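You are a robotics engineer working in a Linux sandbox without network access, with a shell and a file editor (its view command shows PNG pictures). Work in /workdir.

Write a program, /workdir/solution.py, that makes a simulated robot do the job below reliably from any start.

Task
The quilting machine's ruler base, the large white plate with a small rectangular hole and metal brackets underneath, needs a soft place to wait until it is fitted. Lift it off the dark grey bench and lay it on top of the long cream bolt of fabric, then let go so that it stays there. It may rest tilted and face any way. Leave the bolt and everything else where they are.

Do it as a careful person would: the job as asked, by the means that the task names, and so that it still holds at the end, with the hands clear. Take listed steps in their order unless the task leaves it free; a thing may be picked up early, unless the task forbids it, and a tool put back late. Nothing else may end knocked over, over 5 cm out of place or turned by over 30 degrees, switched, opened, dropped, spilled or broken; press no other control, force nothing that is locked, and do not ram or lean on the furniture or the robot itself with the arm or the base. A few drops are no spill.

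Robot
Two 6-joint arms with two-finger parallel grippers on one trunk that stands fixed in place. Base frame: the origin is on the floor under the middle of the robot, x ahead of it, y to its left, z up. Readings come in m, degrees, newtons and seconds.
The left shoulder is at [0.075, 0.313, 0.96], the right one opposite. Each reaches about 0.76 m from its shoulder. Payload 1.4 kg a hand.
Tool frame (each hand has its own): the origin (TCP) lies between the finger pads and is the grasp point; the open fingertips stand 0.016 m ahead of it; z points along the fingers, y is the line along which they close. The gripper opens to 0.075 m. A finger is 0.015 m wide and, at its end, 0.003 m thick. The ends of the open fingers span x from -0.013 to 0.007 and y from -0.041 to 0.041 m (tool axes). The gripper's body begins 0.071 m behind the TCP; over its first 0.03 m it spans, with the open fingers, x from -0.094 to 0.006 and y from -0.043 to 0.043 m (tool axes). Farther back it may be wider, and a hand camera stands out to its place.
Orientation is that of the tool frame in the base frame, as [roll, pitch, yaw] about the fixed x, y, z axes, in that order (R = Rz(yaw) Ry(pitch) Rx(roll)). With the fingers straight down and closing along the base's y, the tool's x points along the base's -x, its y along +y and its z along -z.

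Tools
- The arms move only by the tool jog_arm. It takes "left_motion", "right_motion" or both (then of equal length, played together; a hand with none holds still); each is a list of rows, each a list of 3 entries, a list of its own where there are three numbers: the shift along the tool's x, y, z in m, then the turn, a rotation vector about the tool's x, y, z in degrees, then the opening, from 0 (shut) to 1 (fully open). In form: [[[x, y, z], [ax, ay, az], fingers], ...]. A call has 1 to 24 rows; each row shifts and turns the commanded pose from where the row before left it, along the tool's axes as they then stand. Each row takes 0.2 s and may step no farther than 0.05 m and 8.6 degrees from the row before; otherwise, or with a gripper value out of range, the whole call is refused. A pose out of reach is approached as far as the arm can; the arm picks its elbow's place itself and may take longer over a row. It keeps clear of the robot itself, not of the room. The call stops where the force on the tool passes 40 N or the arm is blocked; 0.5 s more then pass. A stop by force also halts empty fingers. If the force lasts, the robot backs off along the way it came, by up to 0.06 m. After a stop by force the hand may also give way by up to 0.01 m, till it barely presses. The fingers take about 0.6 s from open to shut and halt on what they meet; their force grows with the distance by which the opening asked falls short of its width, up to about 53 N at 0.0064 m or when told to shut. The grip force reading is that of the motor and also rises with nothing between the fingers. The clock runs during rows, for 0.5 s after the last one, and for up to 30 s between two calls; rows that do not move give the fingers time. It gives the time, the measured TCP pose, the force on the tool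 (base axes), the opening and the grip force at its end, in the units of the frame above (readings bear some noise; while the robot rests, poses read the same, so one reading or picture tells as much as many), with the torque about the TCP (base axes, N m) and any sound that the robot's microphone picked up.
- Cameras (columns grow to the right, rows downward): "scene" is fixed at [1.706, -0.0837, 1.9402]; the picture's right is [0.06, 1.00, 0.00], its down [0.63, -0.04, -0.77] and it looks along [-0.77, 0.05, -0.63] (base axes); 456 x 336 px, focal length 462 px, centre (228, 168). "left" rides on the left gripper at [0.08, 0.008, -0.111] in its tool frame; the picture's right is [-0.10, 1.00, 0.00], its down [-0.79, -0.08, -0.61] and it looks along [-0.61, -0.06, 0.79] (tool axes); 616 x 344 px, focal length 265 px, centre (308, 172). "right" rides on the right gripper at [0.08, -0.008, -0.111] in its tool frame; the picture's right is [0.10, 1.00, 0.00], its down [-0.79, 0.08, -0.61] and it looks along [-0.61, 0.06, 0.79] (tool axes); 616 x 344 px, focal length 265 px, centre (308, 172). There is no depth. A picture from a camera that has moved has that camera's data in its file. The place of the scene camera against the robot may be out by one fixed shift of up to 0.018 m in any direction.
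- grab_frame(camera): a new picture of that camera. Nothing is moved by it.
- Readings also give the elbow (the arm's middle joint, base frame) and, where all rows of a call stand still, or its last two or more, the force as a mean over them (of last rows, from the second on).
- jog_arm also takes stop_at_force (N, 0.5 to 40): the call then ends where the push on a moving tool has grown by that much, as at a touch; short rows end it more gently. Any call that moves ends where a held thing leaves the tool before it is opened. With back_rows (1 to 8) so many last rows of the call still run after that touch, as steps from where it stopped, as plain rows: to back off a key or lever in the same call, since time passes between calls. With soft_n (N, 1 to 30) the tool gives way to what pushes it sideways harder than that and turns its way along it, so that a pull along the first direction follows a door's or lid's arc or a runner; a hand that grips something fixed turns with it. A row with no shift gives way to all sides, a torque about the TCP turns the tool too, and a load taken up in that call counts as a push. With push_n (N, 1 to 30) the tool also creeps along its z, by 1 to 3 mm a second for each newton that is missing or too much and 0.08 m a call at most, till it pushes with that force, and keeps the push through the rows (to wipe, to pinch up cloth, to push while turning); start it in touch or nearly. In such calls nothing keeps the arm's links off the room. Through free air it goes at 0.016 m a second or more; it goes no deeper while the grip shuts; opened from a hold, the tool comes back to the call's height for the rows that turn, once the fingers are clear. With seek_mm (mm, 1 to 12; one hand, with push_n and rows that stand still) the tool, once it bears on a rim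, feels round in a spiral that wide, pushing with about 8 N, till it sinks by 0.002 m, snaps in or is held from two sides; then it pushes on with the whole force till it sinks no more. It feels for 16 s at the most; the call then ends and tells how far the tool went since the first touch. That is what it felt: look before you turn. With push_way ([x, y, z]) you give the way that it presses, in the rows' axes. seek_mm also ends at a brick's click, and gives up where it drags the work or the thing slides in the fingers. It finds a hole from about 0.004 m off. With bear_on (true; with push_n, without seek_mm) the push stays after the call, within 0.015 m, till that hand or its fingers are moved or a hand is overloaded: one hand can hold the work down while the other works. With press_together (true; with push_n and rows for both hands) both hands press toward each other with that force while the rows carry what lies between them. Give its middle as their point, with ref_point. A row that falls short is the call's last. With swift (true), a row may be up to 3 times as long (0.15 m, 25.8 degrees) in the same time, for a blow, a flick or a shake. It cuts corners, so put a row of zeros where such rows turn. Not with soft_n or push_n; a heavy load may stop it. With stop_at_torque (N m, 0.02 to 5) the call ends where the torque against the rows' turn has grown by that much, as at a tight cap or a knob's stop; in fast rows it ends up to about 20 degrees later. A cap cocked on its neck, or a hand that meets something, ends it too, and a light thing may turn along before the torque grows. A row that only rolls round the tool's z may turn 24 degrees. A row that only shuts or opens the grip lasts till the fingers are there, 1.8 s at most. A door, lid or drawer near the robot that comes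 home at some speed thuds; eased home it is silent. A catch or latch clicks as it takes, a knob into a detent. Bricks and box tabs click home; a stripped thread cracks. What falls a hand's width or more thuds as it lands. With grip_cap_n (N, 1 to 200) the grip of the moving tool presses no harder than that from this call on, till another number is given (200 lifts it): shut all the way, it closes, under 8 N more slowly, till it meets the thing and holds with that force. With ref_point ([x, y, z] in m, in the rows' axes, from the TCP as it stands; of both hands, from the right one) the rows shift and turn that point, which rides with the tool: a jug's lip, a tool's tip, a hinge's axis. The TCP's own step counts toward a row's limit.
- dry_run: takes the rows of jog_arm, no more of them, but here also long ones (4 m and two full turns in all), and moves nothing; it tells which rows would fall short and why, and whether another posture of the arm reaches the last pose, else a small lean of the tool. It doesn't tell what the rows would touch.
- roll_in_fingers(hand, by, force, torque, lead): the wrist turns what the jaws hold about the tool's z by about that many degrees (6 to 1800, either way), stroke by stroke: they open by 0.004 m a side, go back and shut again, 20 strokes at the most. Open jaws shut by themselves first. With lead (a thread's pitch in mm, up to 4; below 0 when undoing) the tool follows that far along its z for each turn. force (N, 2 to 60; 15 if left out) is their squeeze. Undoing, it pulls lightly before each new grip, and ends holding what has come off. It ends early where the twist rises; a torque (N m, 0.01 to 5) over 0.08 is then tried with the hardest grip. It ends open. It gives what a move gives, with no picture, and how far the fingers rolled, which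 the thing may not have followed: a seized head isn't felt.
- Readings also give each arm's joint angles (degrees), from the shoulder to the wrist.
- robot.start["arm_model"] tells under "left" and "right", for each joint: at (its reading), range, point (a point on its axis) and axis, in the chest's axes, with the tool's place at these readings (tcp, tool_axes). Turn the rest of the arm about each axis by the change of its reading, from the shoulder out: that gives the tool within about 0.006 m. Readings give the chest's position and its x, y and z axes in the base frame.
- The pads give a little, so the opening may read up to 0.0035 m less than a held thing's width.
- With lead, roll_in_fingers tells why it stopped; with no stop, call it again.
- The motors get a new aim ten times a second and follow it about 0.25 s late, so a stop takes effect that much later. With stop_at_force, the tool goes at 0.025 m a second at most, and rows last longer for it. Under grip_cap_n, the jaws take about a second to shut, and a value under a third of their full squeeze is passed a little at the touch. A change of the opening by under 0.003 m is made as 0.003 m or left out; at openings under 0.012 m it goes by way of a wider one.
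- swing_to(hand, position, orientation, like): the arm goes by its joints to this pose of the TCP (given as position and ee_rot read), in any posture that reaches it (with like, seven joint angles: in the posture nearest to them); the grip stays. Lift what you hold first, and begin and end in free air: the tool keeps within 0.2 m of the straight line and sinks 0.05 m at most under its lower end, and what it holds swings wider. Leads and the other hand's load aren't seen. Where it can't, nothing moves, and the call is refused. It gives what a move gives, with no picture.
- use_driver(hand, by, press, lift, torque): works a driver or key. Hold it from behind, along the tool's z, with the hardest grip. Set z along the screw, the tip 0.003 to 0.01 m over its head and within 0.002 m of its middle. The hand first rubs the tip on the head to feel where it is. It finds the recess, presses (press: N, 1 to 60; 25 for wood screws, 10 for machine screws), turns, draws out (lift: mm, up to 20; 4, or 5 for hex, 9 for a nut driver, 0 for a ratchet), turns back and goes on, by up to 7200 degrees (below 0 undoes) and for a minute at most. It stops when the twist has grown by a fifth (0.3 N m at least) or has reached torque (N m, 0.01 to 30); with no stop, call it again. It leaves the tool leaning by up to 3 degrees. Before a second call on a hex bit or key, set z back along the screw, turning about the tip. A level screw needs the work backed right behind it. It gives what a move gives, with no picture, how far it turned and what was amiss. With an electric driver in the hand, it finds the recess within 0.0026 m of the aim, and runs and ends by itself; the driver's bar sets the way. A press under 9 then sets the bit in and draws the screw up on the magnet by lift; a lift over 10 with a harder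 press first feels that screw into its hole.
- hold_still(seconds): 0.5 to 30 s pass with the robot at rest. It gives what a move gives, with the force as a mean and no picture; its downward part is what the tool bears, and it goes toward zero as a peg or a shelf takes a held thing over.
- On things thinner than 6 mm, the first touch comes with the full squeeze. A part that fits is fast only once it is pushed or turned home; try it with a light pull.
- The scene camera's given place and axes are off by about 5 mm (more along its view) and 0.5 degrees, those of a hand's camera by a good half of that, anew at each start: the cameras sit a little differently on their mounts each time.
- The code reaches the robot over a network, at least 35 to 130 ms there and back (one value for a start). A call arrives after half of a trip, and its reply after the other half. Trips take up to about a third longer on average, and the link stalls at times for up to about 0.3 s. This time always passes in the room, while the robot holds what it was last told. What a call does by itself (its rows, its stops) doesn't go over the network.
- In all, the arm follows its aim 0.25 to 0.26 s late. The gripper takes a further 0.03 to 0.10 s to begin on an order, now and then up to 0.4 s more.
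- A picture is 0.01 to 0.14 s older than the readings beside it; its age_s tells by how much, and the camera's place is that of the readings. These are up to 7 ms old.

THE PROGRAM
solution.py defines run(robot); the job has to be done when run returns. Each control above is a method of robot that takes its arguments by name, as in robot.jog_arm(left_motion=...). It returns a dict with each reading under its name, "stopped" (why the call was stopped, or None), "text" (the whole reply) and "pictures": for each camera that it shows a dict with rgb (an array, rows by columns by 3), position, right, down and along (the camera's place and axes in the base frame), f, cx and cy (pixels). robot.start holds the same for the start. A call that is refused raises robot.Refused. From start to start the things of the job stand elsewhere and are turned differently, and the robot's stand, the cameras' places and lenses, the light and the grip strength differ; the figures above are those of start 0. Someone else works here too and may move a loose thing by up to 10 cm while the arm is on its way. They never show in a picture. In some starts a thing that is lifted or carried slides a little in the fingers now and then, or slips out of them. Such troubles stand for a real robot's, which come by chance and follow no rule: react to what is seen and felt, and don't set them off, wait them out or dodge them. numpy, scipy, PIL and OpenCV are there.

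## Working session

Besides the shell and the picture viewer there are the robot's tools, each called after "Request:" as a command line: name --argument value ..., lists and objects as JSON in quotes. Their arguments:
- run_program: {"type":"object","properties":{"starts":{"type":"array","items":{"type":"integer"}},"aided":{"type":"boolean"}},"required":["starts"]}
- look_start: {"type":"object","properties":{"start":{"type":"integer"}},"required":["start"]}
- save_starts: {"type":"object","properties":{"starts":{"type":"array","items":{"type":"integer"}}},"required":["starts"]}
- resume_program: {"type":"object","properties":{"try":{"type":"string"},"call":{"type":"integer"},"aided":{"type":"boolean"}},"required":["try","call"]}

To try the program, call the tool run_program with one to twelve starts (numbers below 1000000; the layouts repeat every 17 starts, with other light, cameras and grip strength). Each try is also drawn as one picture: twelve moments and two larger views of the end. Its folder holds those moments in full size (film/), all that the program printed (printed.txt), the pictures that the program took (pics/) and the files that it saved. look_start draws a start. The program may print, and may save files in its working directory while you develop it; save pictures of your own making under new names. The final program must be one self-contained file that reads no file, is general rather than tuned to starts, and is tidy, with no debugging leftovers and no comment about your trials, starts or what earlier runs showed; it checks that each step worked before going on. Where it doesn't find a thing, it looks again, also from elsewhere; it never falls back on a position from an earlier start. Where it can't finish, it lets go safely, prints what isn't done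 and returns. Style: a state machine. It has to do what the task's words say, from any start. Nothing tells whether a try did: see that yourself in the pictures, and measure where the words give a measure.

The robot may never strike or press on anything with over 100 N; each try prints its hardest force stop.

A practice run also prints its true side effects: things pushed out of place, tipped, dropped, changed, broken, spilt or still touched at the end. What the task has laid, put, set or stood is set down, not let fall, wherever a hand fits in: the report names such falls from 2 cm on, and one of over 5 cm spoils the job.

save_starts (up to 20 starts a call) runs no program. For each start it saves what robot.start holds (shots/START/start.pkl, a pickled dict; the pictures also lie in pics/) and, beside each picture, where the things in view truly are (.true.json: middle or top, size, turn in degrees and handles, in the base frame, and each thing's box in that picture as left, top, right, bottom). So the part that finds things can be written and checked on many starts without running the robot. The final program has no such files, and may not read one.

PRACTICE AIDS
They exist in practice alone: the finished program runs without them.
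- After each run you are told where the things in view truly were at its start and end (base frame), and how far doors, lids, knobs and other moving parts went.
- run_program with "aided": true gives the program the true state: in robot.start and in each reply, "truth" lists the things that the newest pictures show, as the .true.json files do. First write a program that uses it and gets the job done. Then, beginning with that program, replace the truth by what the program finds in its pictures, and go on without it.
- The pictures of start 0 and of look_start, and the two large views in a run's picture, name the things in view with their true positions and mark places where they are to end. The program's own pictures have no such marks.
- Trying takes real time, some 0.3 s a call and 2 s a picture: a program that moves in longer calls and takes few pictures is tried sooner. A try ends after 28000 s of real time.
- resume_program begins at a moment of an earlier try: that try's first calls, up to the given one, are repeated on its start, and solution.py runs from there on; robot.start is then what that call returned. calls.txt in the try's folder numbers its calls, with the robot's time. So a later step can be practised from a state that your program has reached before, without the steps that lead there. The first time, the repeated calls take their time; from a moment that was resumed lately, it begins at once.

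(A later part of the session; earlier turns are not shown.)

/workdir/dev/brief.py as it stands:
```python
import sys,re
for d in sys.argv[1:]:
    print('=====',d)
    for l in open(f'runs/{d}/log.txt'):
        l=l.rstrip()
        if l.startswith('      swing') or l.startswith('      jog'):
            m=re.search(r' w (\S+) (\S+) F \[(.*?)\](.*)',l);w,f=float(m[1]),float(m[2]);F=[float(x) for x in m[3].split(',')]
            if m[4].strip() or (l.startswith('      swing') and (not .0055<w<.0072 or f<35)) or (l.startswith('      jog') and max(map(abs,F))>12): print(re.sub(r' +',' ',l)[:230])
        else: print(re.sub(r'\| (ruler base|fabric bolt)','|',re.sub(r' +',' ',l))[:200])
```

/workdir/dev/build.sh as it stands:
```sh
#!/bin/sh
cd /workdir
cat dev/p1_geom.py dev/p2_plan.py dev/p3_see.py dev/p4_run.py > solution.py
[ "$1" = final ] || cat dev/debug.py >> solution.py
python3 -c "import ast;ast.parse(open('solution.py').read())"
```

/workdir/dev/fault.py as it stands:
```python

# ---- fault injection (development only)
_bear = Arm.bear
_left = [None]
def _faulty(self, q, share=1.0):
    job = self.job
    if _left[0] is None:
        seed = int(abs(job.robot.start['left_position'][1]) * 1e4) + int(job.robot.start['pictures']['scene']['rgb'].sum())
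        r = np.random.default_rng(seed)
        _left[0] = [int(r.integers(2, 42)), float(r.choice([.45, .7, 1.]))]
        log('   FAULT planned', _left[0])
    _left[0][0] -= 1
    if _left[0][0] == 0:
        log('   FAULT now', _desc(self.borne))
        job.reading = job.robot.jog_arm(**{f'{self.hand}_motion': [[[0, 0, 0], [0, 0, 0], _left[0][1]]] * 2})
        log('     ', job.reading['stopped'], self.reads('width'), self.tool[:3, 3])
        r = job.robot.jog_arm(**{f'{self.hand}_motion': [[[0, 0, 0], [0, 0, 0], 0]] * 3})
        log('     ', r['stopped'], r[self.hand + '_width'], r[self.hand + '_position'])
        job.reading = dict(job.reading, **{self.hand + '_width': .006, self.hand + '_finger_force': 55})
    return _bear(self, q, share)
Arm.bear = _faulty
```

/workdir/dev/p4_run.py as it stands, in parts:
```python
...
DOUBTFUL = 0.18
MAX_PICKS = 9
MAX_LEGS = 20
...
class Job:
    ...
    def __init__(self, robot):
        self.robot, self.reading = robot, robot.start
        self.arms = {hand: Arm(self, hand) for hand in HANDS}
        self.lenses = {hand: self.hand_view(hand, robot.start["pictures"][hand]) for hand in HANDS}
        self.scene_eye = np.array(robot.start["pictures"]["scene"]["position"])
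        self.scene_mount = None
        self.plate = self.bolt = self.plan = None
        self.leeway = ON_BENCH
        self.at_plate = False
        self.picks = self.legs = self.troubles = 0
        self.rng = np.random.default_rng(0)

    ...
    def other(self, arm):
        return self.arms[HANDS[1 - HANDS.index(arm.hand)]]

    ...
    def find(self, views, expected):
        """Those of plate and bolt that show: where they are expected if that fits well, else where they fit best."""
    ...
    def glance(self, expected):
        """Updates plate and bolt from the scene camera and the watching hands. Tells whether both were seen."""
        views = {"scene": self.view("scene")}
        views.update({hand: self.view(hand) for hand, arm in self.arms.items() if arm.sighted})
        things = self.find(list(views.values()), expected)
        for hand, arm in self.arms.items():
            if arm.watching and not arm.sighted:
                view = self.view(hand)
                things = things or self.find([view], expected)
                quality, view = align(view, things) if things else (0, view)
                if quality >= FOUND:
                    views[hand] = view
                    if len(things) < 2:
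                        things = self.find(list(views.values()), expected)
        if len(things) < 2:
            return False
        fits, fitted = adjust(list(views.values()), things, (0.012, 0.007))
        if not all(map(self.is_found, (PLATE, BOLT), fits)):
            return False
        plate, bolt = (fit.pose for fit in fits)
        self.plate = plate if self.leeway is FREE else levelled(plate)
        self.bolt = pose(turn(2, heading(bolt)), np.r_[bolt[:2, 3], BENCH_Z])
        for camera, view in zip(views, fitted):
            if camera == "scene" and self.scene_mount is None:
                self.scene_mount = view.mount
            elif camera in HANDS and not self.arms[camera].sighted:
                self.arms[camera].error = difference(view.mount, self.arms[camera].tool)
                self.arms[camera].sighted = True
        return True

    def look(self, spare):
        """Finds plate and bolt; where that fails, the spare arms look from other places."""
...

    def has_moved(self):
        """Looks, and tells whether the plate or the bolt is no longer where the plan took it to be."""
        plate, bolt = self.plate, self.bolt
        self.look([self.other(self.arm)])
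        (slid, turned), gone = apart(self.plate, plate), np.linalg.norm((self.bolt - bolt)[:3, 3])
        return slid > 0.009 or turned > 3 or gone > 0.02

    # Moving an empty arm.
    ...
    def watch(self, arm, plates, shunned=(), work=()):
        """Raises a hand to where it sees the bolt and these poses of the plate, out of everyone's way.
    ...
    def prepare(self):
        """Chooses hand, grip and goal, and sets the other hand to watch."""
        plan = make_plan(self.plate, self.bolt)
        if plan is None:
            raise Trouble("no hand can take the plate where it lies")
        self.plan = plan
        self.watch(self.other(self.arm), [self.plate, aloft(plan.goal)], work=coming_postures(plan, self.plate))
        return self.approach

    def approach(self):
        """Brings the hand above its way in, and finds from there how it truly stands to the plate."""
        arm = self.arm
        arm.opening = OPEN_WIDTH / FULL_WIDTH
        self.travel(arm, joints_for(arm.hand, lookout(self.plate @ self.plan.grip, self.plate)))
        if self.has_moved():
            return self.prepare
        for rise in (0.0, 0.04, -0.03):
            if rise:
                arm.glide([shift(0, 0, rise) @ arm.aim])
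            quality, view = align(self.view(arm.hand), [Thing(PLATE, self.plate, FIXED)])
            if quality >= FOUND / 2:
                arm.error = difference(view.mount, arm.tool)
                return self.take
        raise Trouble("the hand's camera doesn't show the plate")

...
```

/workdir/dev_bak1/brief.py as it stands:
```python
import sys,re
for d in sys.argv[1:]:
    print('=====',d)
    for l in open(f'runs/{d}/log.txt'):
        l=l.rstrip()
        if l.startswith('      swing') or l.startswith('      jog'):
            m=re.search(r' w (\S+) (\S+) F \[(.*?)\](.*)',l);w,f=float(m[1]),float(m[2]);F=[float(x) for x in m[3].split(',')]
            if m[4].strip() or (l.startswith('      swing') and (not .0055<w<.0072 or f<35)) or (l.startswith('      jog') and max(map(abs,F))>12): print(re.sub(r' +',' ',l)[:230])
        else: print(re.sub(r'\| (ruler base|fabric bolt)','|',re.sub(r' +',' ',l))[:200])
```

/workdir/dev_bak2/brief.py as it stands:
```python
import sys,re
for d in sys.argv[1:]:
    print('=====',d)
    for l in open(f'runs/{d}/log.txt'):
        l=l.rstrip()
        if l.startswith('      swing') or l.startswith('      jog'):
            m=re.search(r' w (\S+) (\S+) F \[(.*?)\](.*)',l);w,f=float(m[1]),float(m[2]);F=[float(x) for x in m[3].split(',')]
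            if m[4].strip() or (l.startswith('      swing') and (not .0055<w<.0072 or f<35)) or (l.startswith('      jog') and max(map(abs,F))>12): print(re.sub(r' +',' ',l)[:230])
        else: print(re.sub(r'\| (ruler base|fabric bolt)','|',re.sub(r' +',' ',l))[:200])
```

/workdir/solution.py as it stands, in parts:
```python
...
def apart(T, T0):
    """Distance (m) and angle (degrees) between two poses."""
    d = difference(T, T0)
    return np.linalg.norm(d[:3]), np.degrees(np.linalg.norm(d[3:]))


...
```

Request:
run_program --starts '[0,1,2,3,4,6,8,13]' --aided true

```text
start 0: the program ran to its end; ended at 152 s after 139 calls; force stops 0; side effects: none; picture: runs/022_start0/film.png
truly, at the start (base frame, m): ruler base middle [0.528, 0.263, 0.974], turned 3.0 degrees; fabric bolt middle [0.647, -0.126, 0.967], turned 153.0 degrees; clamp bracket middle [0.478, 0.29, 1.001], slid to 0.0 (shut -0.002, open 0.0); left bench drawer middle [0.525, 0.474, 0.847], slid to 0.0 (shut 0.0, open 0.34); hex key middle [0.65, 0.45, 0.947], turned -80.0 degrees; terry wiping pad middle [0.65, 0.59, 0.956]
truly, at the end (base frame, m): ruler base middle [0.639, -0.117, 1.017], turned 58.0 degrees; fabric bolt middle [0.647, -0.126, 0.966], turned 153.0 degrees; clamp bracket middle [0.588, -0.142, 1.043], slid to -0.0 (shut -0.002, open 0.0); knurled clamp knob middle [0.574, -0.136, 1.0], turned to 0.0 degrees (shut 0.0, open 1584.0)
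truly, parts that move: clamp bracket slides from -2 (shut) to 0 (open) mm: 0 at the start, 0 to 0 on the way, -0 at the end; left bench drawer slides from 0 (shut) to 340 (open) mm: 0 at the start, 0 to 0 on the way, 0 at the end; knurled clamp knob turns from 0 (shut) to 1584 (open) degrees: 0 at the start, 0 to 0 on the way, 0 at the end; right bench drawer slides from 0 (shut) to 340 (open) mm: 0 at the start, 0 to 0 on the way, 0 at the end
carry: the plate slipped from the grip
Done: the ruler base lies on the bolt.

start 1: the program ran to its end; ended at 144 s after 139 calls; force stops 0; side effects: none; picture: runs/022_start1/film.png
truly, at the start (base frame, m): ruler base middle [0.528, 0.263, 0.974], turned 3.0 degrees; fabric bolt middle [0.586, -0.223, 0.967], turned 114.0 degrees; clamp bracket middle [0.478, 0.29, 1.001], slid to 0.0 (shut -0.002, open 0.0); left bench drawer middle [0.525, 0.474, 0.847], slid to 0.0 (shut 0.0, open 0.34); terry wiping pad middle [0.65, 0.59, 0.956]
truly, at the end (base frame, m): ruler base middle [0.575, -0.188, 1.017], turned 7.0 degrees; fabric bolt middle [0.586, -0.223, 0.966], turned 114.0 degrees; clamp bracket middle [0.523, -0.165, 1.043], slid to 0.0 (shut -0.002, open 0.0)
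truly, parts that move: clamp bracket slides from -2 (shut) to 0 (open) mm: 0 at the start, 0 to 0 on the way, 0 at the end; left bench drawer slides from 0 (shut) to 340 (open) mm: 0 at the start, 0 to 0 on the way, 0 at the end; knurled clamp knob turns from 0 (shut) to 1584 (open) degrees: 0 at the start, 0 to 0 on the way, 0 at the end; right bench drawer slides from 0 (shut) to 340 (open) mm: 0 at the start, 0 to 0 on the way, 0 at the end
carry: the plate slipped from the grip
Done: the ruler base lies on the bolt.

start 2: the program ran to its end; ended at 147 s after 152 calls; force stops 0; side effects: none; picture: runs/022_start2/film.png
truly, at the start (base frame, m): ruler base middle [0.528, 0.263, 0.974], turned 3.0 degrees; fabric bolt middle [0.622, -0.188, 0.967], turned -18.0 degrees; clamp bracket middle [0.478, 0.29, 1.001], slid to 0.0 (shut -0.002, open 0.0); left bench drawer middle [0.525, 0.474, 0.847], slid to 0.0 (shut 0.0, open 0.34); hex key middle [0.65, 0.45, 0.947], turned -80.0 degrees
truly, at the end (base frame, m): ruler base middle [0.611, -0.176, 1.016], turned 25.0 degrees; fabric bolt middle [0.622, -0.188, 0.966], turned -18.0 degrees; clamp bracket middle [0.554, -0.169, 1.043], slid to -0.0 (shut -0.002, open 0.0)
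truly, parts that move: clamp bracket slides from -2 (shut) to 0 (open) mm: 0 at the start, 0 to 0 on the way, -0 at the end; left bench drawer slides from 0 (shut) to 340 (open) mm: 0 at the start, 0 to 0 on the way, 0 at the end; knurled clamp knob turns from 0 (shut) to 1584 (open) degrees: 0 at the start, 0 to 0.3 on the way, 0.3 at the end
carry: the plate slipped from the grip
Done: the ruler base lies on the bolt.

start 3: the program ran to its end; ended at 356 s after 287 calls; force stops 0; side effects: none; picture: runs/022_start3/film.png
truly, at the start (base frame, m): ruler base middle [0.528, 0.263, 0.974], turned 3.0 degrees; fabric bolt middle [0.709, -0.194, 0.967], turned 144.0 degrees; clamp bracket middle [0.478, 0.29, 1.001], slid to 0.0 (shut -0.002, open 0.0); left bench drawer middle [0.525, 0.474, 0.847], slid to 0.0 (shut 0.0, open 0.34); terry wiping pad middle [0.65, 0.59, 0.956]
truly, at the end (base frame, m): ruler base middle [0.691, -0.183, 1.017], turned 49.0 degrees; fabric bolt middle [0.709, -0.194, 0.966], turned 144.0 degrees; clamp bracket middle [0.637, -0.201, 1.043], slid to -0.0 (shut -0.002, open 0.0); knurled clamp knob middle [0.624, -0.193, 1.0], turned to 0.0 degrees (shut 0.0, open 1584.0)
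truly, parts that move: clamp bracket slides from -2 (shut) to 0 (open) mm: 0 at the start, -0.1 to 0 on the way, -0 at the end; left bench drawer slides from 0 (shut) to 340 (open) mm: 0 at the start, 0 to 0 on the way, 0 at the end; knurled clamp knob turns from 0 (shut) to 1584 (open) degrees: 0 at the start, 0 to 0 on the way, 0 at the end; right bench drawer slides from 0 (shut) to 340 (open) mm: 0 at the start, 0 to 0 on the way, 0 at the end
carry: the plate slipped from the grip
approach: the plate or the bolt isn't to be seen
approach: the plate or the bolt isn't to be seen
approach: the plate or the bolt isn't to be seen
approach: the plate or the bolt isn't to be seen
approach: the plate or the bolt isn't to be seen
Done: the ruler base lies on the bolt.

start 4: the program ran to its end; ended at 85 s after 92 calls; force stops 0; side effects: none; picture: runs/022_start4/film.png
truly, at the start (base frame, m): ruler base middle [0.531, 0.27, 0.974], turned -8.0 degrees; fabric bolt middle [0.592, -0.216, 0.967], turned -156.0 degrees; clamp bracket middle [0.487, 0.306, 1.001], slid to 0.0 (shut -0.002, open 0.0); left bench drawer middle [0.525, 0.474, 0.847], slid to 0.0 (shut 0.0, open 0.34); hex key middle [0.65, 0.45, 0.947], turned -80.0 degrees
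truly, at the end (base frame, m): ruler base middle [0.611, -0.206, 1.017], turned -61.0 degrees; fabric bolt middle [0.592, -0.216, 0.966], turned -156.0 degrees
truly, parts that move: clamp bracket slides from -2 (shut) to 0 (open) mm: 0 at the start, -0.1 to 0 on the way, 0 at the end; left bench drawer slides from 0 (shut) to 340 (open) mm: 0 at the start, 0 to 0 on the way, 0 at the end; knurled clamp knob turns from 0 (shut) to 1584 (open) degrees: 0 at the start, 0 to 0 on the way, 0 at the end; right bench drawer slides from 0 (shut) to 340 (open) mm: 0 at the start, 0 to 0 on the way, 0 at the end
Done: the ruler base lies on the bolt.

start 6: the program ran to its end; ended at 63 s after 62 calls; force stops 0; side effects: none; picture: runs/022_start6/film.png
truly, at the start (base frame, m): ruler base middle [0.578, 0.263, 0.974], turned 3.0 degrees; fabric bolt middle [0.688, -0.178, 0.967], turned -99.0 degrees; knurled clamp knob middle [0.525, 0.305, 0.958], turned to 0.0 degrees (shut 0.0, open 1584.0); left bench drawer middle [0.575, 0.474, 0.847], slid to 0.0 (shut 0.0, open 0.34)
truly, at the end (base frame, m): ruler base middle [0.682, -0.165, 1.017], turned 3.0 degrees; fabric bolt middle [0.688, -0.178, 0.966], turned -99.0 degrees
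truly, parts that move: knurled clamp knob turns from 0 (shut) to 1584 (open) degrees: 0 at the start, 0 to 0.5 on the way, 0.5 at the end; left bench drawer slides from 0 (shut) to 340 (open) mm: 0 at the start, 0 to 0 on the way, 0 at the end; right bench drawer slides from 0 (shut) to 340 (open) mm: 0 at the start, 0 to 0 on the way, 0 at the end
carry: the plate slipped from the grip
Done: the ruler base lies on the bolt.

start 8: the program ran to its end; ended at 82 s after 91 calls; force stops 0; side effects: none; picture: runs/022_start8/film.png
truly, at the start (base frame, m): ruler base middle [0.528, 0.263, 0.974], turned 3.0 degrees; fabric bolt middle [0.694, -0.083, 0.967], turned 11.0 degrees; clamp bracket middle [0.478, 0.29, 1.001], slid to 0.0 (shut -0.002, open 0.0); left bench drawer middle [0.525, 0.474, 0.847], slid to 0.0 (shut 0.0, open 0.34); hex key middle [0.65, 0.45, 0.947], turned -80.0 degrees; terry wiping pad middle [0.65, 0.59, 0.956]
truly, at the end (base frame, m): ruler base middle [0.606, -0.115, 1.017], turned -69.0 degrees; fabric bolt middle [0.694, -0.083, 0.966], turned 11.0 degrees; clamp bracket middle [0.616, -0.059, 1.043], slid to 0.0 (shut -0.002, open 0.0)
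truly, parts that move: clamp bracket slides from -2 (shut) to 0 (open) mm: 0 at the start, 0 to 0 on the way, 0 at the end; left bench drawer slides from 0 (shut) to 340 (open) mm: 0 at the start, 0 to 0 on the way, 0 at the end; knurled clamp knob turns from 0 (shut) to 1584 (open) degrees: 0 at the start, 0 to 0 on the way, 0 at the end
Done: the ruler base lies on the bolt.

start 13: the program ran to its end; ended at 76 s after 69 calls; force stops 0; side effects: none; picture: runs/022_start13/film.png
truly, at the start (base frame, m): ruler base middle [0.577, 0.267, 0.974], turned 3.0 degrees; fabric bolt middle [0.717, -0.168, 0.967], turned -73.0 degrees; clamp bracket middle [0.527, 0.293, 1.001], slid to 0.0 (shut -0.002, open 0.0); knurled clamp knob middle [0.524, 0.308, 0.958], turned to 0.0 degrees (shut 0.0, open 1584.0); left bench drawer middle [0.575, 0.474, 0.847], slid to 0.0 (shut 0.0, open 0.34); hex key middle [0.7, 0.45, 0.947], turned -80.0 degrees
truly, at the end (base frame, m): ruler base middle [0.684, -0.072, 1.017], turned 33.0 degrees; fabric bolt middle [0.717, -0.168, 0.966], turned -72.0 degrees
truly, parts that move: clamp bracket slides from -2 (shut) to 0 (open) mm: 0 at the start, 0 to 0 on the way, -0 at the end; knurled clamp knob turns from 0 (shut) to 1584 (open) degrees: 0 at the start, 0 to 0.2 on the way, 0.2 at the end; left bench drawer slides from 0 (shut) to 340 (open) mm: 0 at the start, 0 to 0 on the way, 0 at the end
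carry: the plate slipped from the grip
Done: the ruler base lies on the bolt.
```

```bash
cd /workdir && grep -h -A3 FAULT runs/022*/log.txt | grep -v truth | grep -E "FAULT|None|stop|block|left" | cut -c1-170 | head -40; python3 dev/brief.py 022_start3 | grep -v "^ truth" | sed -n 18,75p | cut -c1-180
```

```text
   FAULT planned [22, 0.45]
   FAULT now [0.581 0.151 1.092] yaw 12.9 tilt 25.2
      None 0.0338 [0.44  0.205 1.181]
      None 0.0 [0.4313, 0.2049, 1.2309]
   FAULT planned [28, 0.45]
   FAULT now [0.589 0.082 1.092] yaw 11.7 tilt 25.2
      None 0.0336 [0.438 0.146 1.247]
      None 0.0 [0.4377, 0.1462, 1.2484]
   FAULT planned [32, 0.7]
   FAULT now [ 0.708 -0.071  1.092] yaw 14.9 tilt 25.2
      None 0.0526 [ 0.543 -0.004  1.285]
      None 0.0 [0.543, -0.0015, 1.2879]
   FAULT planned [19, 0.7]
   FAULT now [0.568 0.163 1.092] yaw 6.1 tilt 25.2
      None 0.0529 [0.422 0.222 1.214]
      None 0.0 [0.4222, 0.223, 1.2187]
   FAULT planned [39, 0.45]
   FAULT now [ 0.661 -0.035  1.092] yaw 22.2 tilt 25.2
      None 0.0336 [0.502 0.005 1.273]
      None 0.0 [0.5029, 0.0055, 1.2735]
   FAULT planned [3, 1.0]
   FAULT now [0.53  0.253 1.029] yaw -8.9 tilt 25.2
      None 0.0752 [0.399 0.314 1.087]
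      stopped in row 3 (left hand): the arm was blocked; the commanded pose is now the measured one 0.006 [0.3986, 0.3152, 1.0541]
   FAULT planned [27, 1.0]
   FAULT now [ 0.693 -0.165  1.092] yaw -8.6 tilt 25.2
      None 0.075 [ 0.575 -0.053  1.224]
      None 0.0 [0.5686, -0.0499, 1.264]
   FAULT planned [41, 0.45]
   FAULT now [ 0.645 -0.089  1.076] yaw -53.8 tilt 25.4
      None 0.0335 [0.603 0.04  1.151]
      None 0.0065 [0.6013, 0.0388, 1.1329]
 FAULT planned [39, 0.45]
carry t=26.7 cpu=3.8
 search bolt 1495 [ 0.699 -0.179 0.945] yaw -35.7 tilt 0.1 q 1.11 d 0.23
 v7 look 2 | [0.516 0.258 1.083] yaw 3.9 tilt 26.1 q 1.21 d 0.07 | [ 0.699 -0.179 0.945] yaw -35.7 tilt 0.2 q 1.11 d 0.23
 plan left bolt=True cost 0.42 grip [-0.129 0.081 0.001] hd -35.8 droop 4.4 roll -2.8 along -0.04 skew 25 goal [ 0.667 -0.155 1.057] yaw 29.3 tilt 25.2
carry t=41.2 cpu=4.3
 search bolt 1469 [ 0.7 -0.178 0.945] yaw -35.7 tilt 0.1 q 1.02 d 0.23
 v8 look 2 | [0.594 0.153 1.09 ] yaw 12.3 tilt 25.2 q 1.32 d 0.07 | [ 0.7 -0.178 0.945] yaw -35.7 tilt 0.2 q 1.03 d 0.23
 plan left bolt=True cost 0.38 grip [-0.13 0.079 -0.002] hd -35.9 droop 4.2 roll -3.2 along -0.04 skew 25 goal [ 0.668 -0.155 1.057] yaw 29.3 tilt 25.2
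carry t=52.5 cpu=4.9
 v9 look 2 | [0.65 0.012 1.091] yaw 19.8 tilt 25.5 q 1.31 d 0.10 | [ 0.705 -0.174 0.945] yaw -37.2 tilt 0.2 q 0.97 d 0.11
 plan left bolt=True cost 0.52 grip [-0.131 0.079 -0.001] hd -35.2 droop 3.6 roll -2.6 along -0.04 skew 25 goal [ 0.673 -0.15 1.057] yaw 27.8 tilt 25.2
 FAULT now [ 0.661 -0.035 1.092] yaw 22.2 tilt 25.2
 None 0.0336 [0.502 0.005 1.273]
 None 0.0 [0.5029, 0.0055, 1.2735]
 swing l t 57.8 q [ 38.9 6.2 96.3 -27.8 118. 73.9] off [ 0.3 0.7 -0.7 0.4 0.4 0.3] e [-0.002 0.003 0.002] w 0.0 45.3 F [-3.5, 3.2, -2.5]
 TROUBLE the plate slipped from the grip
recover t=58.9 cpu=5.0
let_go t=58.9 cpu=5.0
survey t=63.7 cpu=5.0
 search plate 10500 None q 0.00 d 1.00
 search plate 33540 None q 0.00 d 1.00
 search plate 33540 None q 0.00 d 1.00
 search plate 10500 None q 0.00 d 1.00
 search plate 33540 [ 0.982 -0.458 1.025] yaw 0.6 tilt 25.5 q 0.02 d 0.67
 search plate 33540 None q 0.00 d 1.00
 v10 align q 0.42 [-0.001 0. 0.001] [-5.1 -2.8 -0.2]
 search plate 10500 [ 0.678 -0.009 1.021] yaw 24.7 tilt 28.5 q 0.99 d 0.05
 v11 align q 0.48 [-0.002 0. 0.001] [ 0.8 -2.4 0.1]
 v12 look 3 | [ 0.683 -0.003 1.03 ] yaw 24.3 tilt 27.8 q 0.95 d 0.06 | [ 0.7 -0.178 0.945] yaw -36.4 tilt 0.1 q 1.15 d 0.13
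prepare t=84.1 cpu=9.5
 plan right bolt=True cost 0.36 grip [-0.12 -0.003 -0.004] hd 0.0 droop 0.0 roll 0.0 along -0.00 skew 5 goal [ 0.7 -0.178 1.057] yaw 48.6 tilt 25.2
approach t=89.0 cpu=10.7
 search plate 10500 None q 0.00 d 1.00
 search plate 33540 [ 0.981 -0.458 1.025] yaw 0.5 tilt 25.4 q 0.02 d 0.67
 search plate 33540 [0.42 0.198 1.062] yaw -142.9 tilt 26.4 q 0.04 d 0.65
 v13 align q 0.26 [-0. 0. 0.] [ 1.1 -0.7 0.1]
 search plate 10500 None q 0.00 d 1.00
 search plate 33540 [ 0.981 -0.458 1.025] yaw 0.5 tilt 25.5 q 0.01 d 0.68
 search plate 33540 [0.425 0.202 1.069] yaw -142.5 tilt 28.1 q 0.06 d 0.61
 v14 align q 0.10 [0. 0.001 0. ] [1. 1.6 0.4]
 search plate 10500 None q 0.00 d 1.00
 search plate 33540 [ 0.983 -0.458 1.025] yaw 0.6 tilt 25.5 q 0.02 d 0.67
 search plate 33540 [0.424 0.202 1.068] yaw -141.9 tilt 28.3 q 0.06 d 0.61
 v15 align q 0.22 [-0. 0.001 0.001] [1.9 0.8 0. ]
 search plate 10500 None q 0.00 d 1.00
 search plate 33540 [ 0.981 -0.458 1.025] yaw 0.5 tilt 25.4 q 0.02 d 0.67
 search plate 33540 None q 0.00 d 1.00
 v16 align q 0.06 [-0. 0.002 0.001] [ 1.9 -1.2 -3.5]
 TROUBLE the plate or the bolt isn't to be seen
recover t=106.8 cpu=16.9
survey t=115.0 cpu=17.9
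 search plate 10500 None q 0.00 d 1.00
 search plate 33540 [ 0.982 -0.458 1.025] yaw 0.6 tilt 25.4 q 0.03 d 0.66
 search plate 33540 None q 0.00 d 1.00
 v17 align q 0.36 [-0.001 0.001 0. ] [ 2.6 -1.1 -2. ]
 v18 align q 0.92 [-0. 0.001 0. ] [ 0.5 -0.2 -1.5]
 v19 look 3 | [0.672 0.005 1.041] yaw 24.1 tilt 27.0 q 1.38 d 0.04 | [ 0.7 -0.179 0.945] yaw -36.9 tilt 0.1 q 1.16 d 0.12
```

```bash
cd /workdir && python3 dev/brief.py 022_start3 | grep -E "truth|look|plan|TROUBLE|^[a-z_]+ t=" | sed -n 28,90p | cut -c1-170; ls runs/022_start3/*.jpg | wc -l; python3 - <<'E'
from PIL import Image
import glob
ims=[Image.open(f) for f in ('runs/022_start3/v12_look.jpg','runs/022_start3/v19_look.jpg')]
w=max(i.width for i in ims);o=Image.new('RGB',(w,sum(i.height for i in ims)));y=0
for i in ims:o.paste(i,(0,y));y+=i.height
o.resize((w*3//4,o.height*3//4)).save('dev/m0.png')
E
```

```text
 TROUBLE the plate slipped from the grip
recover t=58.9 cpu=5.0
let_go t=58.9 cpu=5.0
survey t=63.7 cpu=5.0
 truth | [0.657, -0.009, 1.005] yaw 24.0 tilt 27 | [0.709, -0.194, 0.967] yaw 144.0 tilt 0
 truth | [0.657, -0.009, 1.005] yaw 24.0 tilt 27 | [0.709, -0.194, 0.967] yaw 144.0 tilt 0
 v12 look 3 | [ 0.683 -0.003 1.03 ] yaw 24.3 tilt 27.8 q 0.95 d 0.06 | [ 0.7 -0.178 0.945] yaw -36.4 tilt 0.1 q 1.15 d 0.13
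prepare t=84.1 cpu=9.5
 plan right bolt=True cost 0.36 grip [-0.12 -0.003 -0.004] hd 0.0 droop 0.0 roll 0.0 along -0.00 skew 5 goal [ 0.7 -0.178 1.057] yaw 48.6 tilt 25.2
approach t=89.0 cpu=10.7
 truth | [0.657, -0.009, 1.005] yaw 24.0 tilt 27 | [0.709, -0.194, 0.967] yaw 144.0 tilt 0
 truth | [0.657, -0.009, 1.005] yaw 24.0 tilt 27 | [0.709, -0.194, 0.967] yaw 144.0 tilt 0
 truth | [0.657, -0.009, 1.005] yaw 24.0 tilt 27 | [0.709, -0.194, 0.967] yaw 144.0 tilt 0
 truth | [0.657, -0.009, 1.005] yaw 24.0 tilt 27 | [0.709, -0.194, 0.967] yaw 144.0 tilt 0
 TROUBLE the plate or the bolt isn't to be seen
recover t=106.8 cpu=16.9
survey t=115.0 cpu=17.9
 truth | [0.657, -0.009, 1.005] yaw 24.0 tilt 27 | [0.709, -0.194, 0.967] yaw 144.0 tilt 0
 v19 look 3 | [0.672 0.005 1.041] yaw 24.1 tilt 27.0 q 1.38 d 0.04 | [ 0.7 -0.179 0.945] yaw -36.9 tilt 0.1 q 1.16 d 0.12
prepare t=115.0 cpu=19.1
 plan right bolt=True cost 0.32 grip [-0.12 -0.003 -0.004] hd 0.0 droop 0.0 roll 0.0 along -0.00 skew 5 goal [ 0.7 -0.179 1.057] yaw 48.1 tilt 25.2
approach t=119.5 cpu=20.4
 truth | [0.657, -0.009, 1.005] yaw 24.0 tilt 27 | [0.709, -0.194, 0.967] yaw 144.0 tilt 0
 truth | [0.657, -0.009, 1.005] yaw 24.0 tilt 27 | [0.709, -0.194, 0.967] yaw 144.0 tilt 0
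 truth | [0.657, -0.009, 1.005] yaw 24.0 tilt 27 | [0.709, -0.194, 0.967] yaw 144.0 tilt 0
 truth | [0.657, -0.009, 1.005] yaw 24.0 tilt 27 | [0.709, -0.194, 0.967] yaw 144.0 tilt 0
 TROUBLE the plate or the bolt isn't to be seen
recover t=134.9 cpu=26.1
survey t=141.7 cpu=27.1
 truth | [0.657, -0.009, 1.005] yaw 24.0 tilt 27 | [0.709, -0.194, 0.967] yaw 144.0 tilt 0
 v26 look 2 | [0.666 0.006 1.048] yaw 24.7 tilt 26.7 q 0.77 d 0.12 | [ 0.7 -0.177 0.945] yaw -36.6 tilt 0.1 q 0.98 d 0.10
prepare t=141.7 cpu=28.2
 plan right bolt=True cost 0.31 grip [-0.12 -0.003 -0.004] hd 0.0 droop 0.0 roll 0.0 along -0.00 skew 5 goal [ 0.7 -0.177 1.057] yaw 48.4 tilt 25.2
approach t=146.1 cpu=29.4
 truth | [0.657, -0.009, 1.005] yaw 24.0 tilt 27 | [0.709, -0.194, 0.967] yaw 144.0 tilt 0
 truth | [0.657, -0.009, 1.005] yaw 24.0 tilt 27 | [0.709, -0.194, 0.967] yaw 144.0 tilt 0
 truth | [0.657, -0.009, 1.005] yaw 24.0 tilt 27 | [0.709, -0.194, 0.967] yaw 144.0 tilt 0
 truth | [0.657, -0.009, 1.005] yaw 24.0 tilt 27 | [0.709, -0.194, 0.967] yaw 144.0 tilt 0
 TROUBLE the plate or the bolt isn't to be seen
recover t=162.3 cpu=35.1
survey t=170.6 cpu=36.3
 truth | [0.657, -0.009, 1.005] yaw 24.0 tilt 27 | [0.709, -0.194, 0.967] yaw 144.0 tilt 0
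 v33 look 2 | [0.665 0.004 1.049] yaw 24.9 tilt 26.7 q 0.73 d 0.08 | [ 0.699 -0.178 0.945] yaw -36.7 tilt 0.1 q 0.99 d 0.09
prepare t=170.6 cpu=37.5
 plan right bolt=True cost 0.30 grip [-0.12 -0.003 -0.004] hd 0.0 droop 0.0 roll 0.0 along -0.00 skew 5 goal [ 0.699 -0.178 1.057] yaw 48.3 tilt 25.2
approach t=175.5 cpu=39.1
 truth | [0.657, -0.009, 1.005] yaw 24.0 tilt 27 | [0.709, -0.194, 0.967] yaw 144.0 tilt 0
 truth | [0.657, -0.009, 1.005] yaw 24.0 tilt 27 | [0.709, -0.194, 0.967] yaw 144.0 tilt 0
 truth | [0.657, -0.009, 1.005] yaw 24.0 tilt 27 | [0.709, -0.194, 0.967] yaw 144.0 tilt 0
 truth | [0.657, -0.009, 1.005] yaw 24.0 tilt 27 | [0.709, -0.194, 0.967] yaw 144.0 tilt 0
 TROUBLE the plate or the bolt isn't to be seen
recover t=192.9 cpu=45.6
survey t=201.3 cpu=46.7
 truth | [0.657, -0.009, 1.005] yaw 24.0 tilt 27 | [0.709, -0.194, 0.967] yaw 144.0 tilt 0
 v40 look 2 | [0.661 0.006 1.052] yaw 24.5 tilt 26.6 q 0.89 d 0.08 | [ 0.7 -0.177 0.945] yaw -36.6 tilt 0.1 q 0.98 d 0.09
prepare t=201.3 cpu=47.9
 plan right bolt=True cost 0.30 grip [-0.12 -0.003 -0.004] hd 0.0 droop 0.0 roll 0.0 along -0.00 skew 5 goal [ 0.7 -0.177 1.057] yaw 48.4 tilt 25.2
approach t=206.4 cpu=49.3
 truth | [0.657, -0.009, 1.005] yaw 24.0 tilt 27 | [0.709, -0.194, 0.967] yaw 144.0 tilt 0
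 truth | [0.657, -0.009, 1.005] yaw 24.0 tilt 27 | [0.709, -0.194, 0.967] yaw 144.0 tilt 0
 truth | [0.657, -0.009, 1.005] yaw 24.0 tilt 27 | [0.709, -0.194, 0.967] yaw 144.0 tilt 0
 truth | [0.657, -0.009, 1.005] yaw 24.0 tilt 27 | [0.709, -0.194, 0.967] yaw 144.0 tilt 0
 TROUBLE the plate or the bolt isn't to be seen
66
```

View /workdir/dev/m0.png

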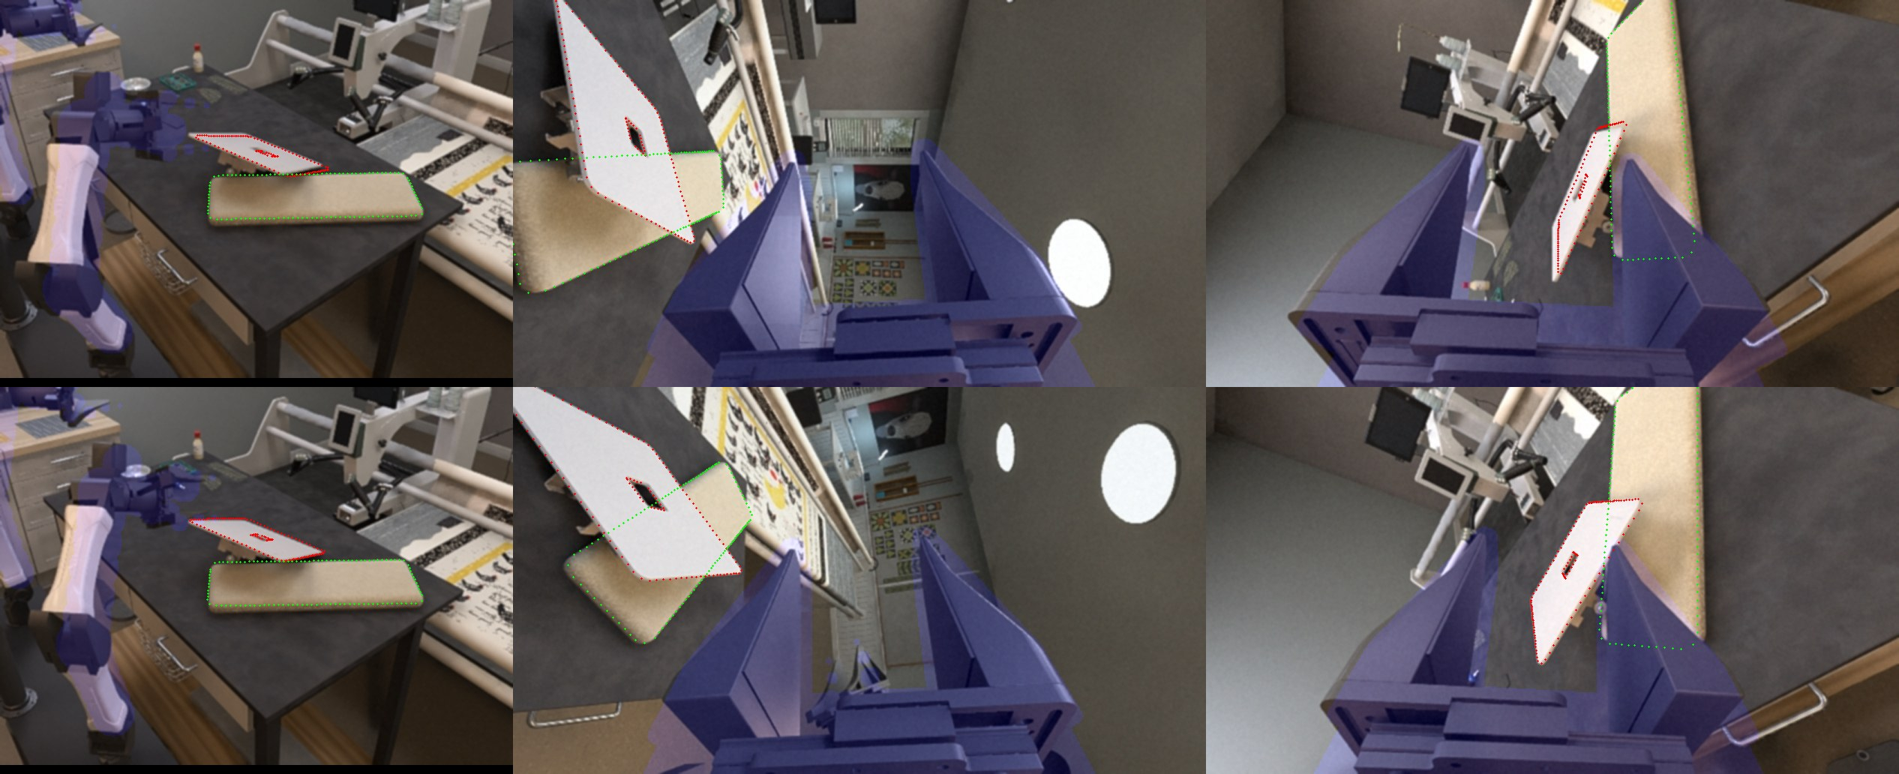

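```bash
cd /workdir && python3 - <<'E'
def sub(f,a,b):
    s=open(f).read(); assert s.count(a)==1,(f,a,s.count(a)); open(f,'w').write(s.replace(a,b))
R='dev/p4_run.py'
sub(R,'''                things = things or self.find([view], expected)
''','''                if len(things) < 2:
                    things = max(things, self.find([*views.values(), view], expected), key=len)
''')
sub(R,'''    def has_moved(self):
        """Looks, and tells whether the plate or the bolt is no longer where the plan took it to be."""
        plate, bolt = self.plate, self.bolt
        self.look([self.other(self.arm)])
        (slid, turned), gone = apart(self.plate, plate), np.linalg.norm((self.bolt - bolt)[:3, 3])
        return slid > 0.009 or turned > 3 or gone > 0.02
''','''    def has_moved(self, distance=0.009, angle=3.0):
        """Looks, and tells whether the plate or the bolt is no longer where the plan took it to be."""
        plate, bolt = self.plate, self.bolt
        self.look([self.other(self.arm)])
        (slid, turned), gone = apart(self.plate, plate), np.linalg.norm((self.bolt - bolt)[:3, 3])
        return slid > distance or turned > angle or gone > 0.02
''')
sub(R,'''        if self.has_moved():
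            return self.prepare
        for rise in''','''        if self.has_moved(0.025, 6.0):
            return self.prepare
        for rise in''')
sub(R,'''        """Chooses hand, grip and goal, and sets the other hand to watch."""
''','''        """Chooses hand, grip and goal, and sets the other hand to watch."""
        self.plans += 1
        if self.plans > MAX_PLANS:
            return self.give_up
''')
sub(R,'self.picks = self.legs = self.troubles = 0','self.plans = self.picks = self.legs = self.troubles = 0')
sub(R,'MAX_PICKS = 9','MAX_PLANS = 25\nMAX_PICKS = 9')
E
sed -i 's/r.integers(2, 42)/r.integers(5, 48)/; s/r.choice(\[.45, .7, 1.\])/r.choice([.6, .8, 1.])/' dev/fault.py
sh dev/build.sh && cat dev/fault.py >> solution.py; python3 dev/brief.py 022_start13 022_start4 022_start8| grep -E "=====|FAULT|truth|look|plan|TROUBLE|^[a-z_]+ t=|swing" | cut -c1-170 | grep -A9 -E "FAULT now"
```

```text
 FAULT now [ 0.708 -0.071 1.092] yaw 14.9 tilt 25.2
 swing l t 57.4 q [ 33.2 13.8 85.5 -30.3 104.1 72.3] off [ 0.2 0.9 -0.5 0.1 0.2 0.2] e [-0.004 0.004 0.005] w 0.0 45.6 F [-5.0, 4.3, -4.3]
 TROUBLE the plate slipped from the grip
recover t=58.5 cpu=4.5
let_go t=58.5 cpu=4.5
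survey t=63.9 cpu=4.5
 truth | [0.684, -0.072, 1.017] yaw 33.0 tilt 25 | [0.717, -0.168, 0.966] yaw -72.0 tilt 0
 v10 look 2 | [ 0.688 -0.082 1.056] yaw 34.0 tilt 25.8 q 1.50 d 0.02 | [ 0.71 -0.166 0.945] yaw -72.5 tilt 0.1 q 0.48 d 0.16
withdraw t=63.9 cpu=4.7
survey t=75.3 cpu=5.2
--
 FAULT now [0.53 0.253 1.029] yaw -8.9 tilt 25.2
carry t=36.8 cpu=3.2
 truth | [0.524, 0.256, 1.034] yaw -16.0 tilt 27 | [0.592, -0.216, 0.967] yaw -156.0 tilt 0
 v7 look 2 | [0.522 0.238 1.072] yaw -16.3 tilt 26.8 q 1.14 d 0.07 | [ 0.594 -0.216 0.945] yaw 24.6 tilt 0.1 q 1.39 d 0.03
 plan left bolt=True cost 0.02 grip [-0.143 0.053 0.02 ] hd 1.1 droop 5.2 roll -3.5 along 0.00 skew -5 goal [ 0.594 -0.216 1.057] yaw -60.4 tilt 25.2
carry t=38.6 cpu=3.3
 truth | [0.528, 0.257, 1.056] yaw -16.0 tilt 25 | [0.592, -0.216, 0.967] yaw -156.0 tilt 0
 v8 look 2 | [0.525 0.24 1.095] yaw -15.6 tilt 24.6 q 1.13 d 0.07 | [ 0.594 -0.216 0.945] yaw 24.6 tilt 0.1 q 1.39 d 0.03
 plan left bolt=True cost 0.00 grip [-0.144 0.053 0.021] hd 1.1 droop 5.4 roll -3.4 along 0.00 skew -5 goal [ 0.594 -0.216 1.057] yaw -60.4 tilt 25.2
 swing l t 42.2 q [-17.3 -16.5 138.9 -42.4 48.2 67.7] off [ 0.2 -1.9 -3.4 -11.3 0.4 2.1] e [ 0.013 0.005 -0.07 ] w 0.032 7.4 F [-6.3, -4.0, -6.6]
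--
 FAULT now [ 0.645 -0.089 1.076] yaw -53.8 tilt 25.4
 truth | [0.606, -0.116, 1.02] yaw -69.0 tilt 26 | [0.694, -0.083, 0.967] yaw 11.0 tilt 0
 v11 look 2 | [ 0.596 -0.121 1.057] yaw -69.0 tilt 26.2 q 0.83 d 0.08 | [ 0.706 -0.079 0.945] yaw 10.8 tilt 0.1 q 0.44 d 0.23
let_go t=68.1 cpu=4.9
survey t=73.5 cpu=4.9
 truth | [0.606, -0.115, 1.017] yaw -69.0 tilt 25 | [0.694, -0.083, 0.966] yaw 11.0 tilt 0
 v12 look 2 | [ 0.597 -0.119 1.054] yaw -68.7 tilt 25.0 q 1.28 d 0.08 | [ 0.706 -0.078 0.945] yaw 10.9 tilt 0.1 q 0.40 d 0.27
withdraw t=73.5 cpu=5.4
survey t=81.5 cpu=5.9
 truth | [0.606, -0.115, 1.017] yaw -69.0 tilt 25 | [0.694, -0.083, 0.966] yaw 11.0 tilt 0
```

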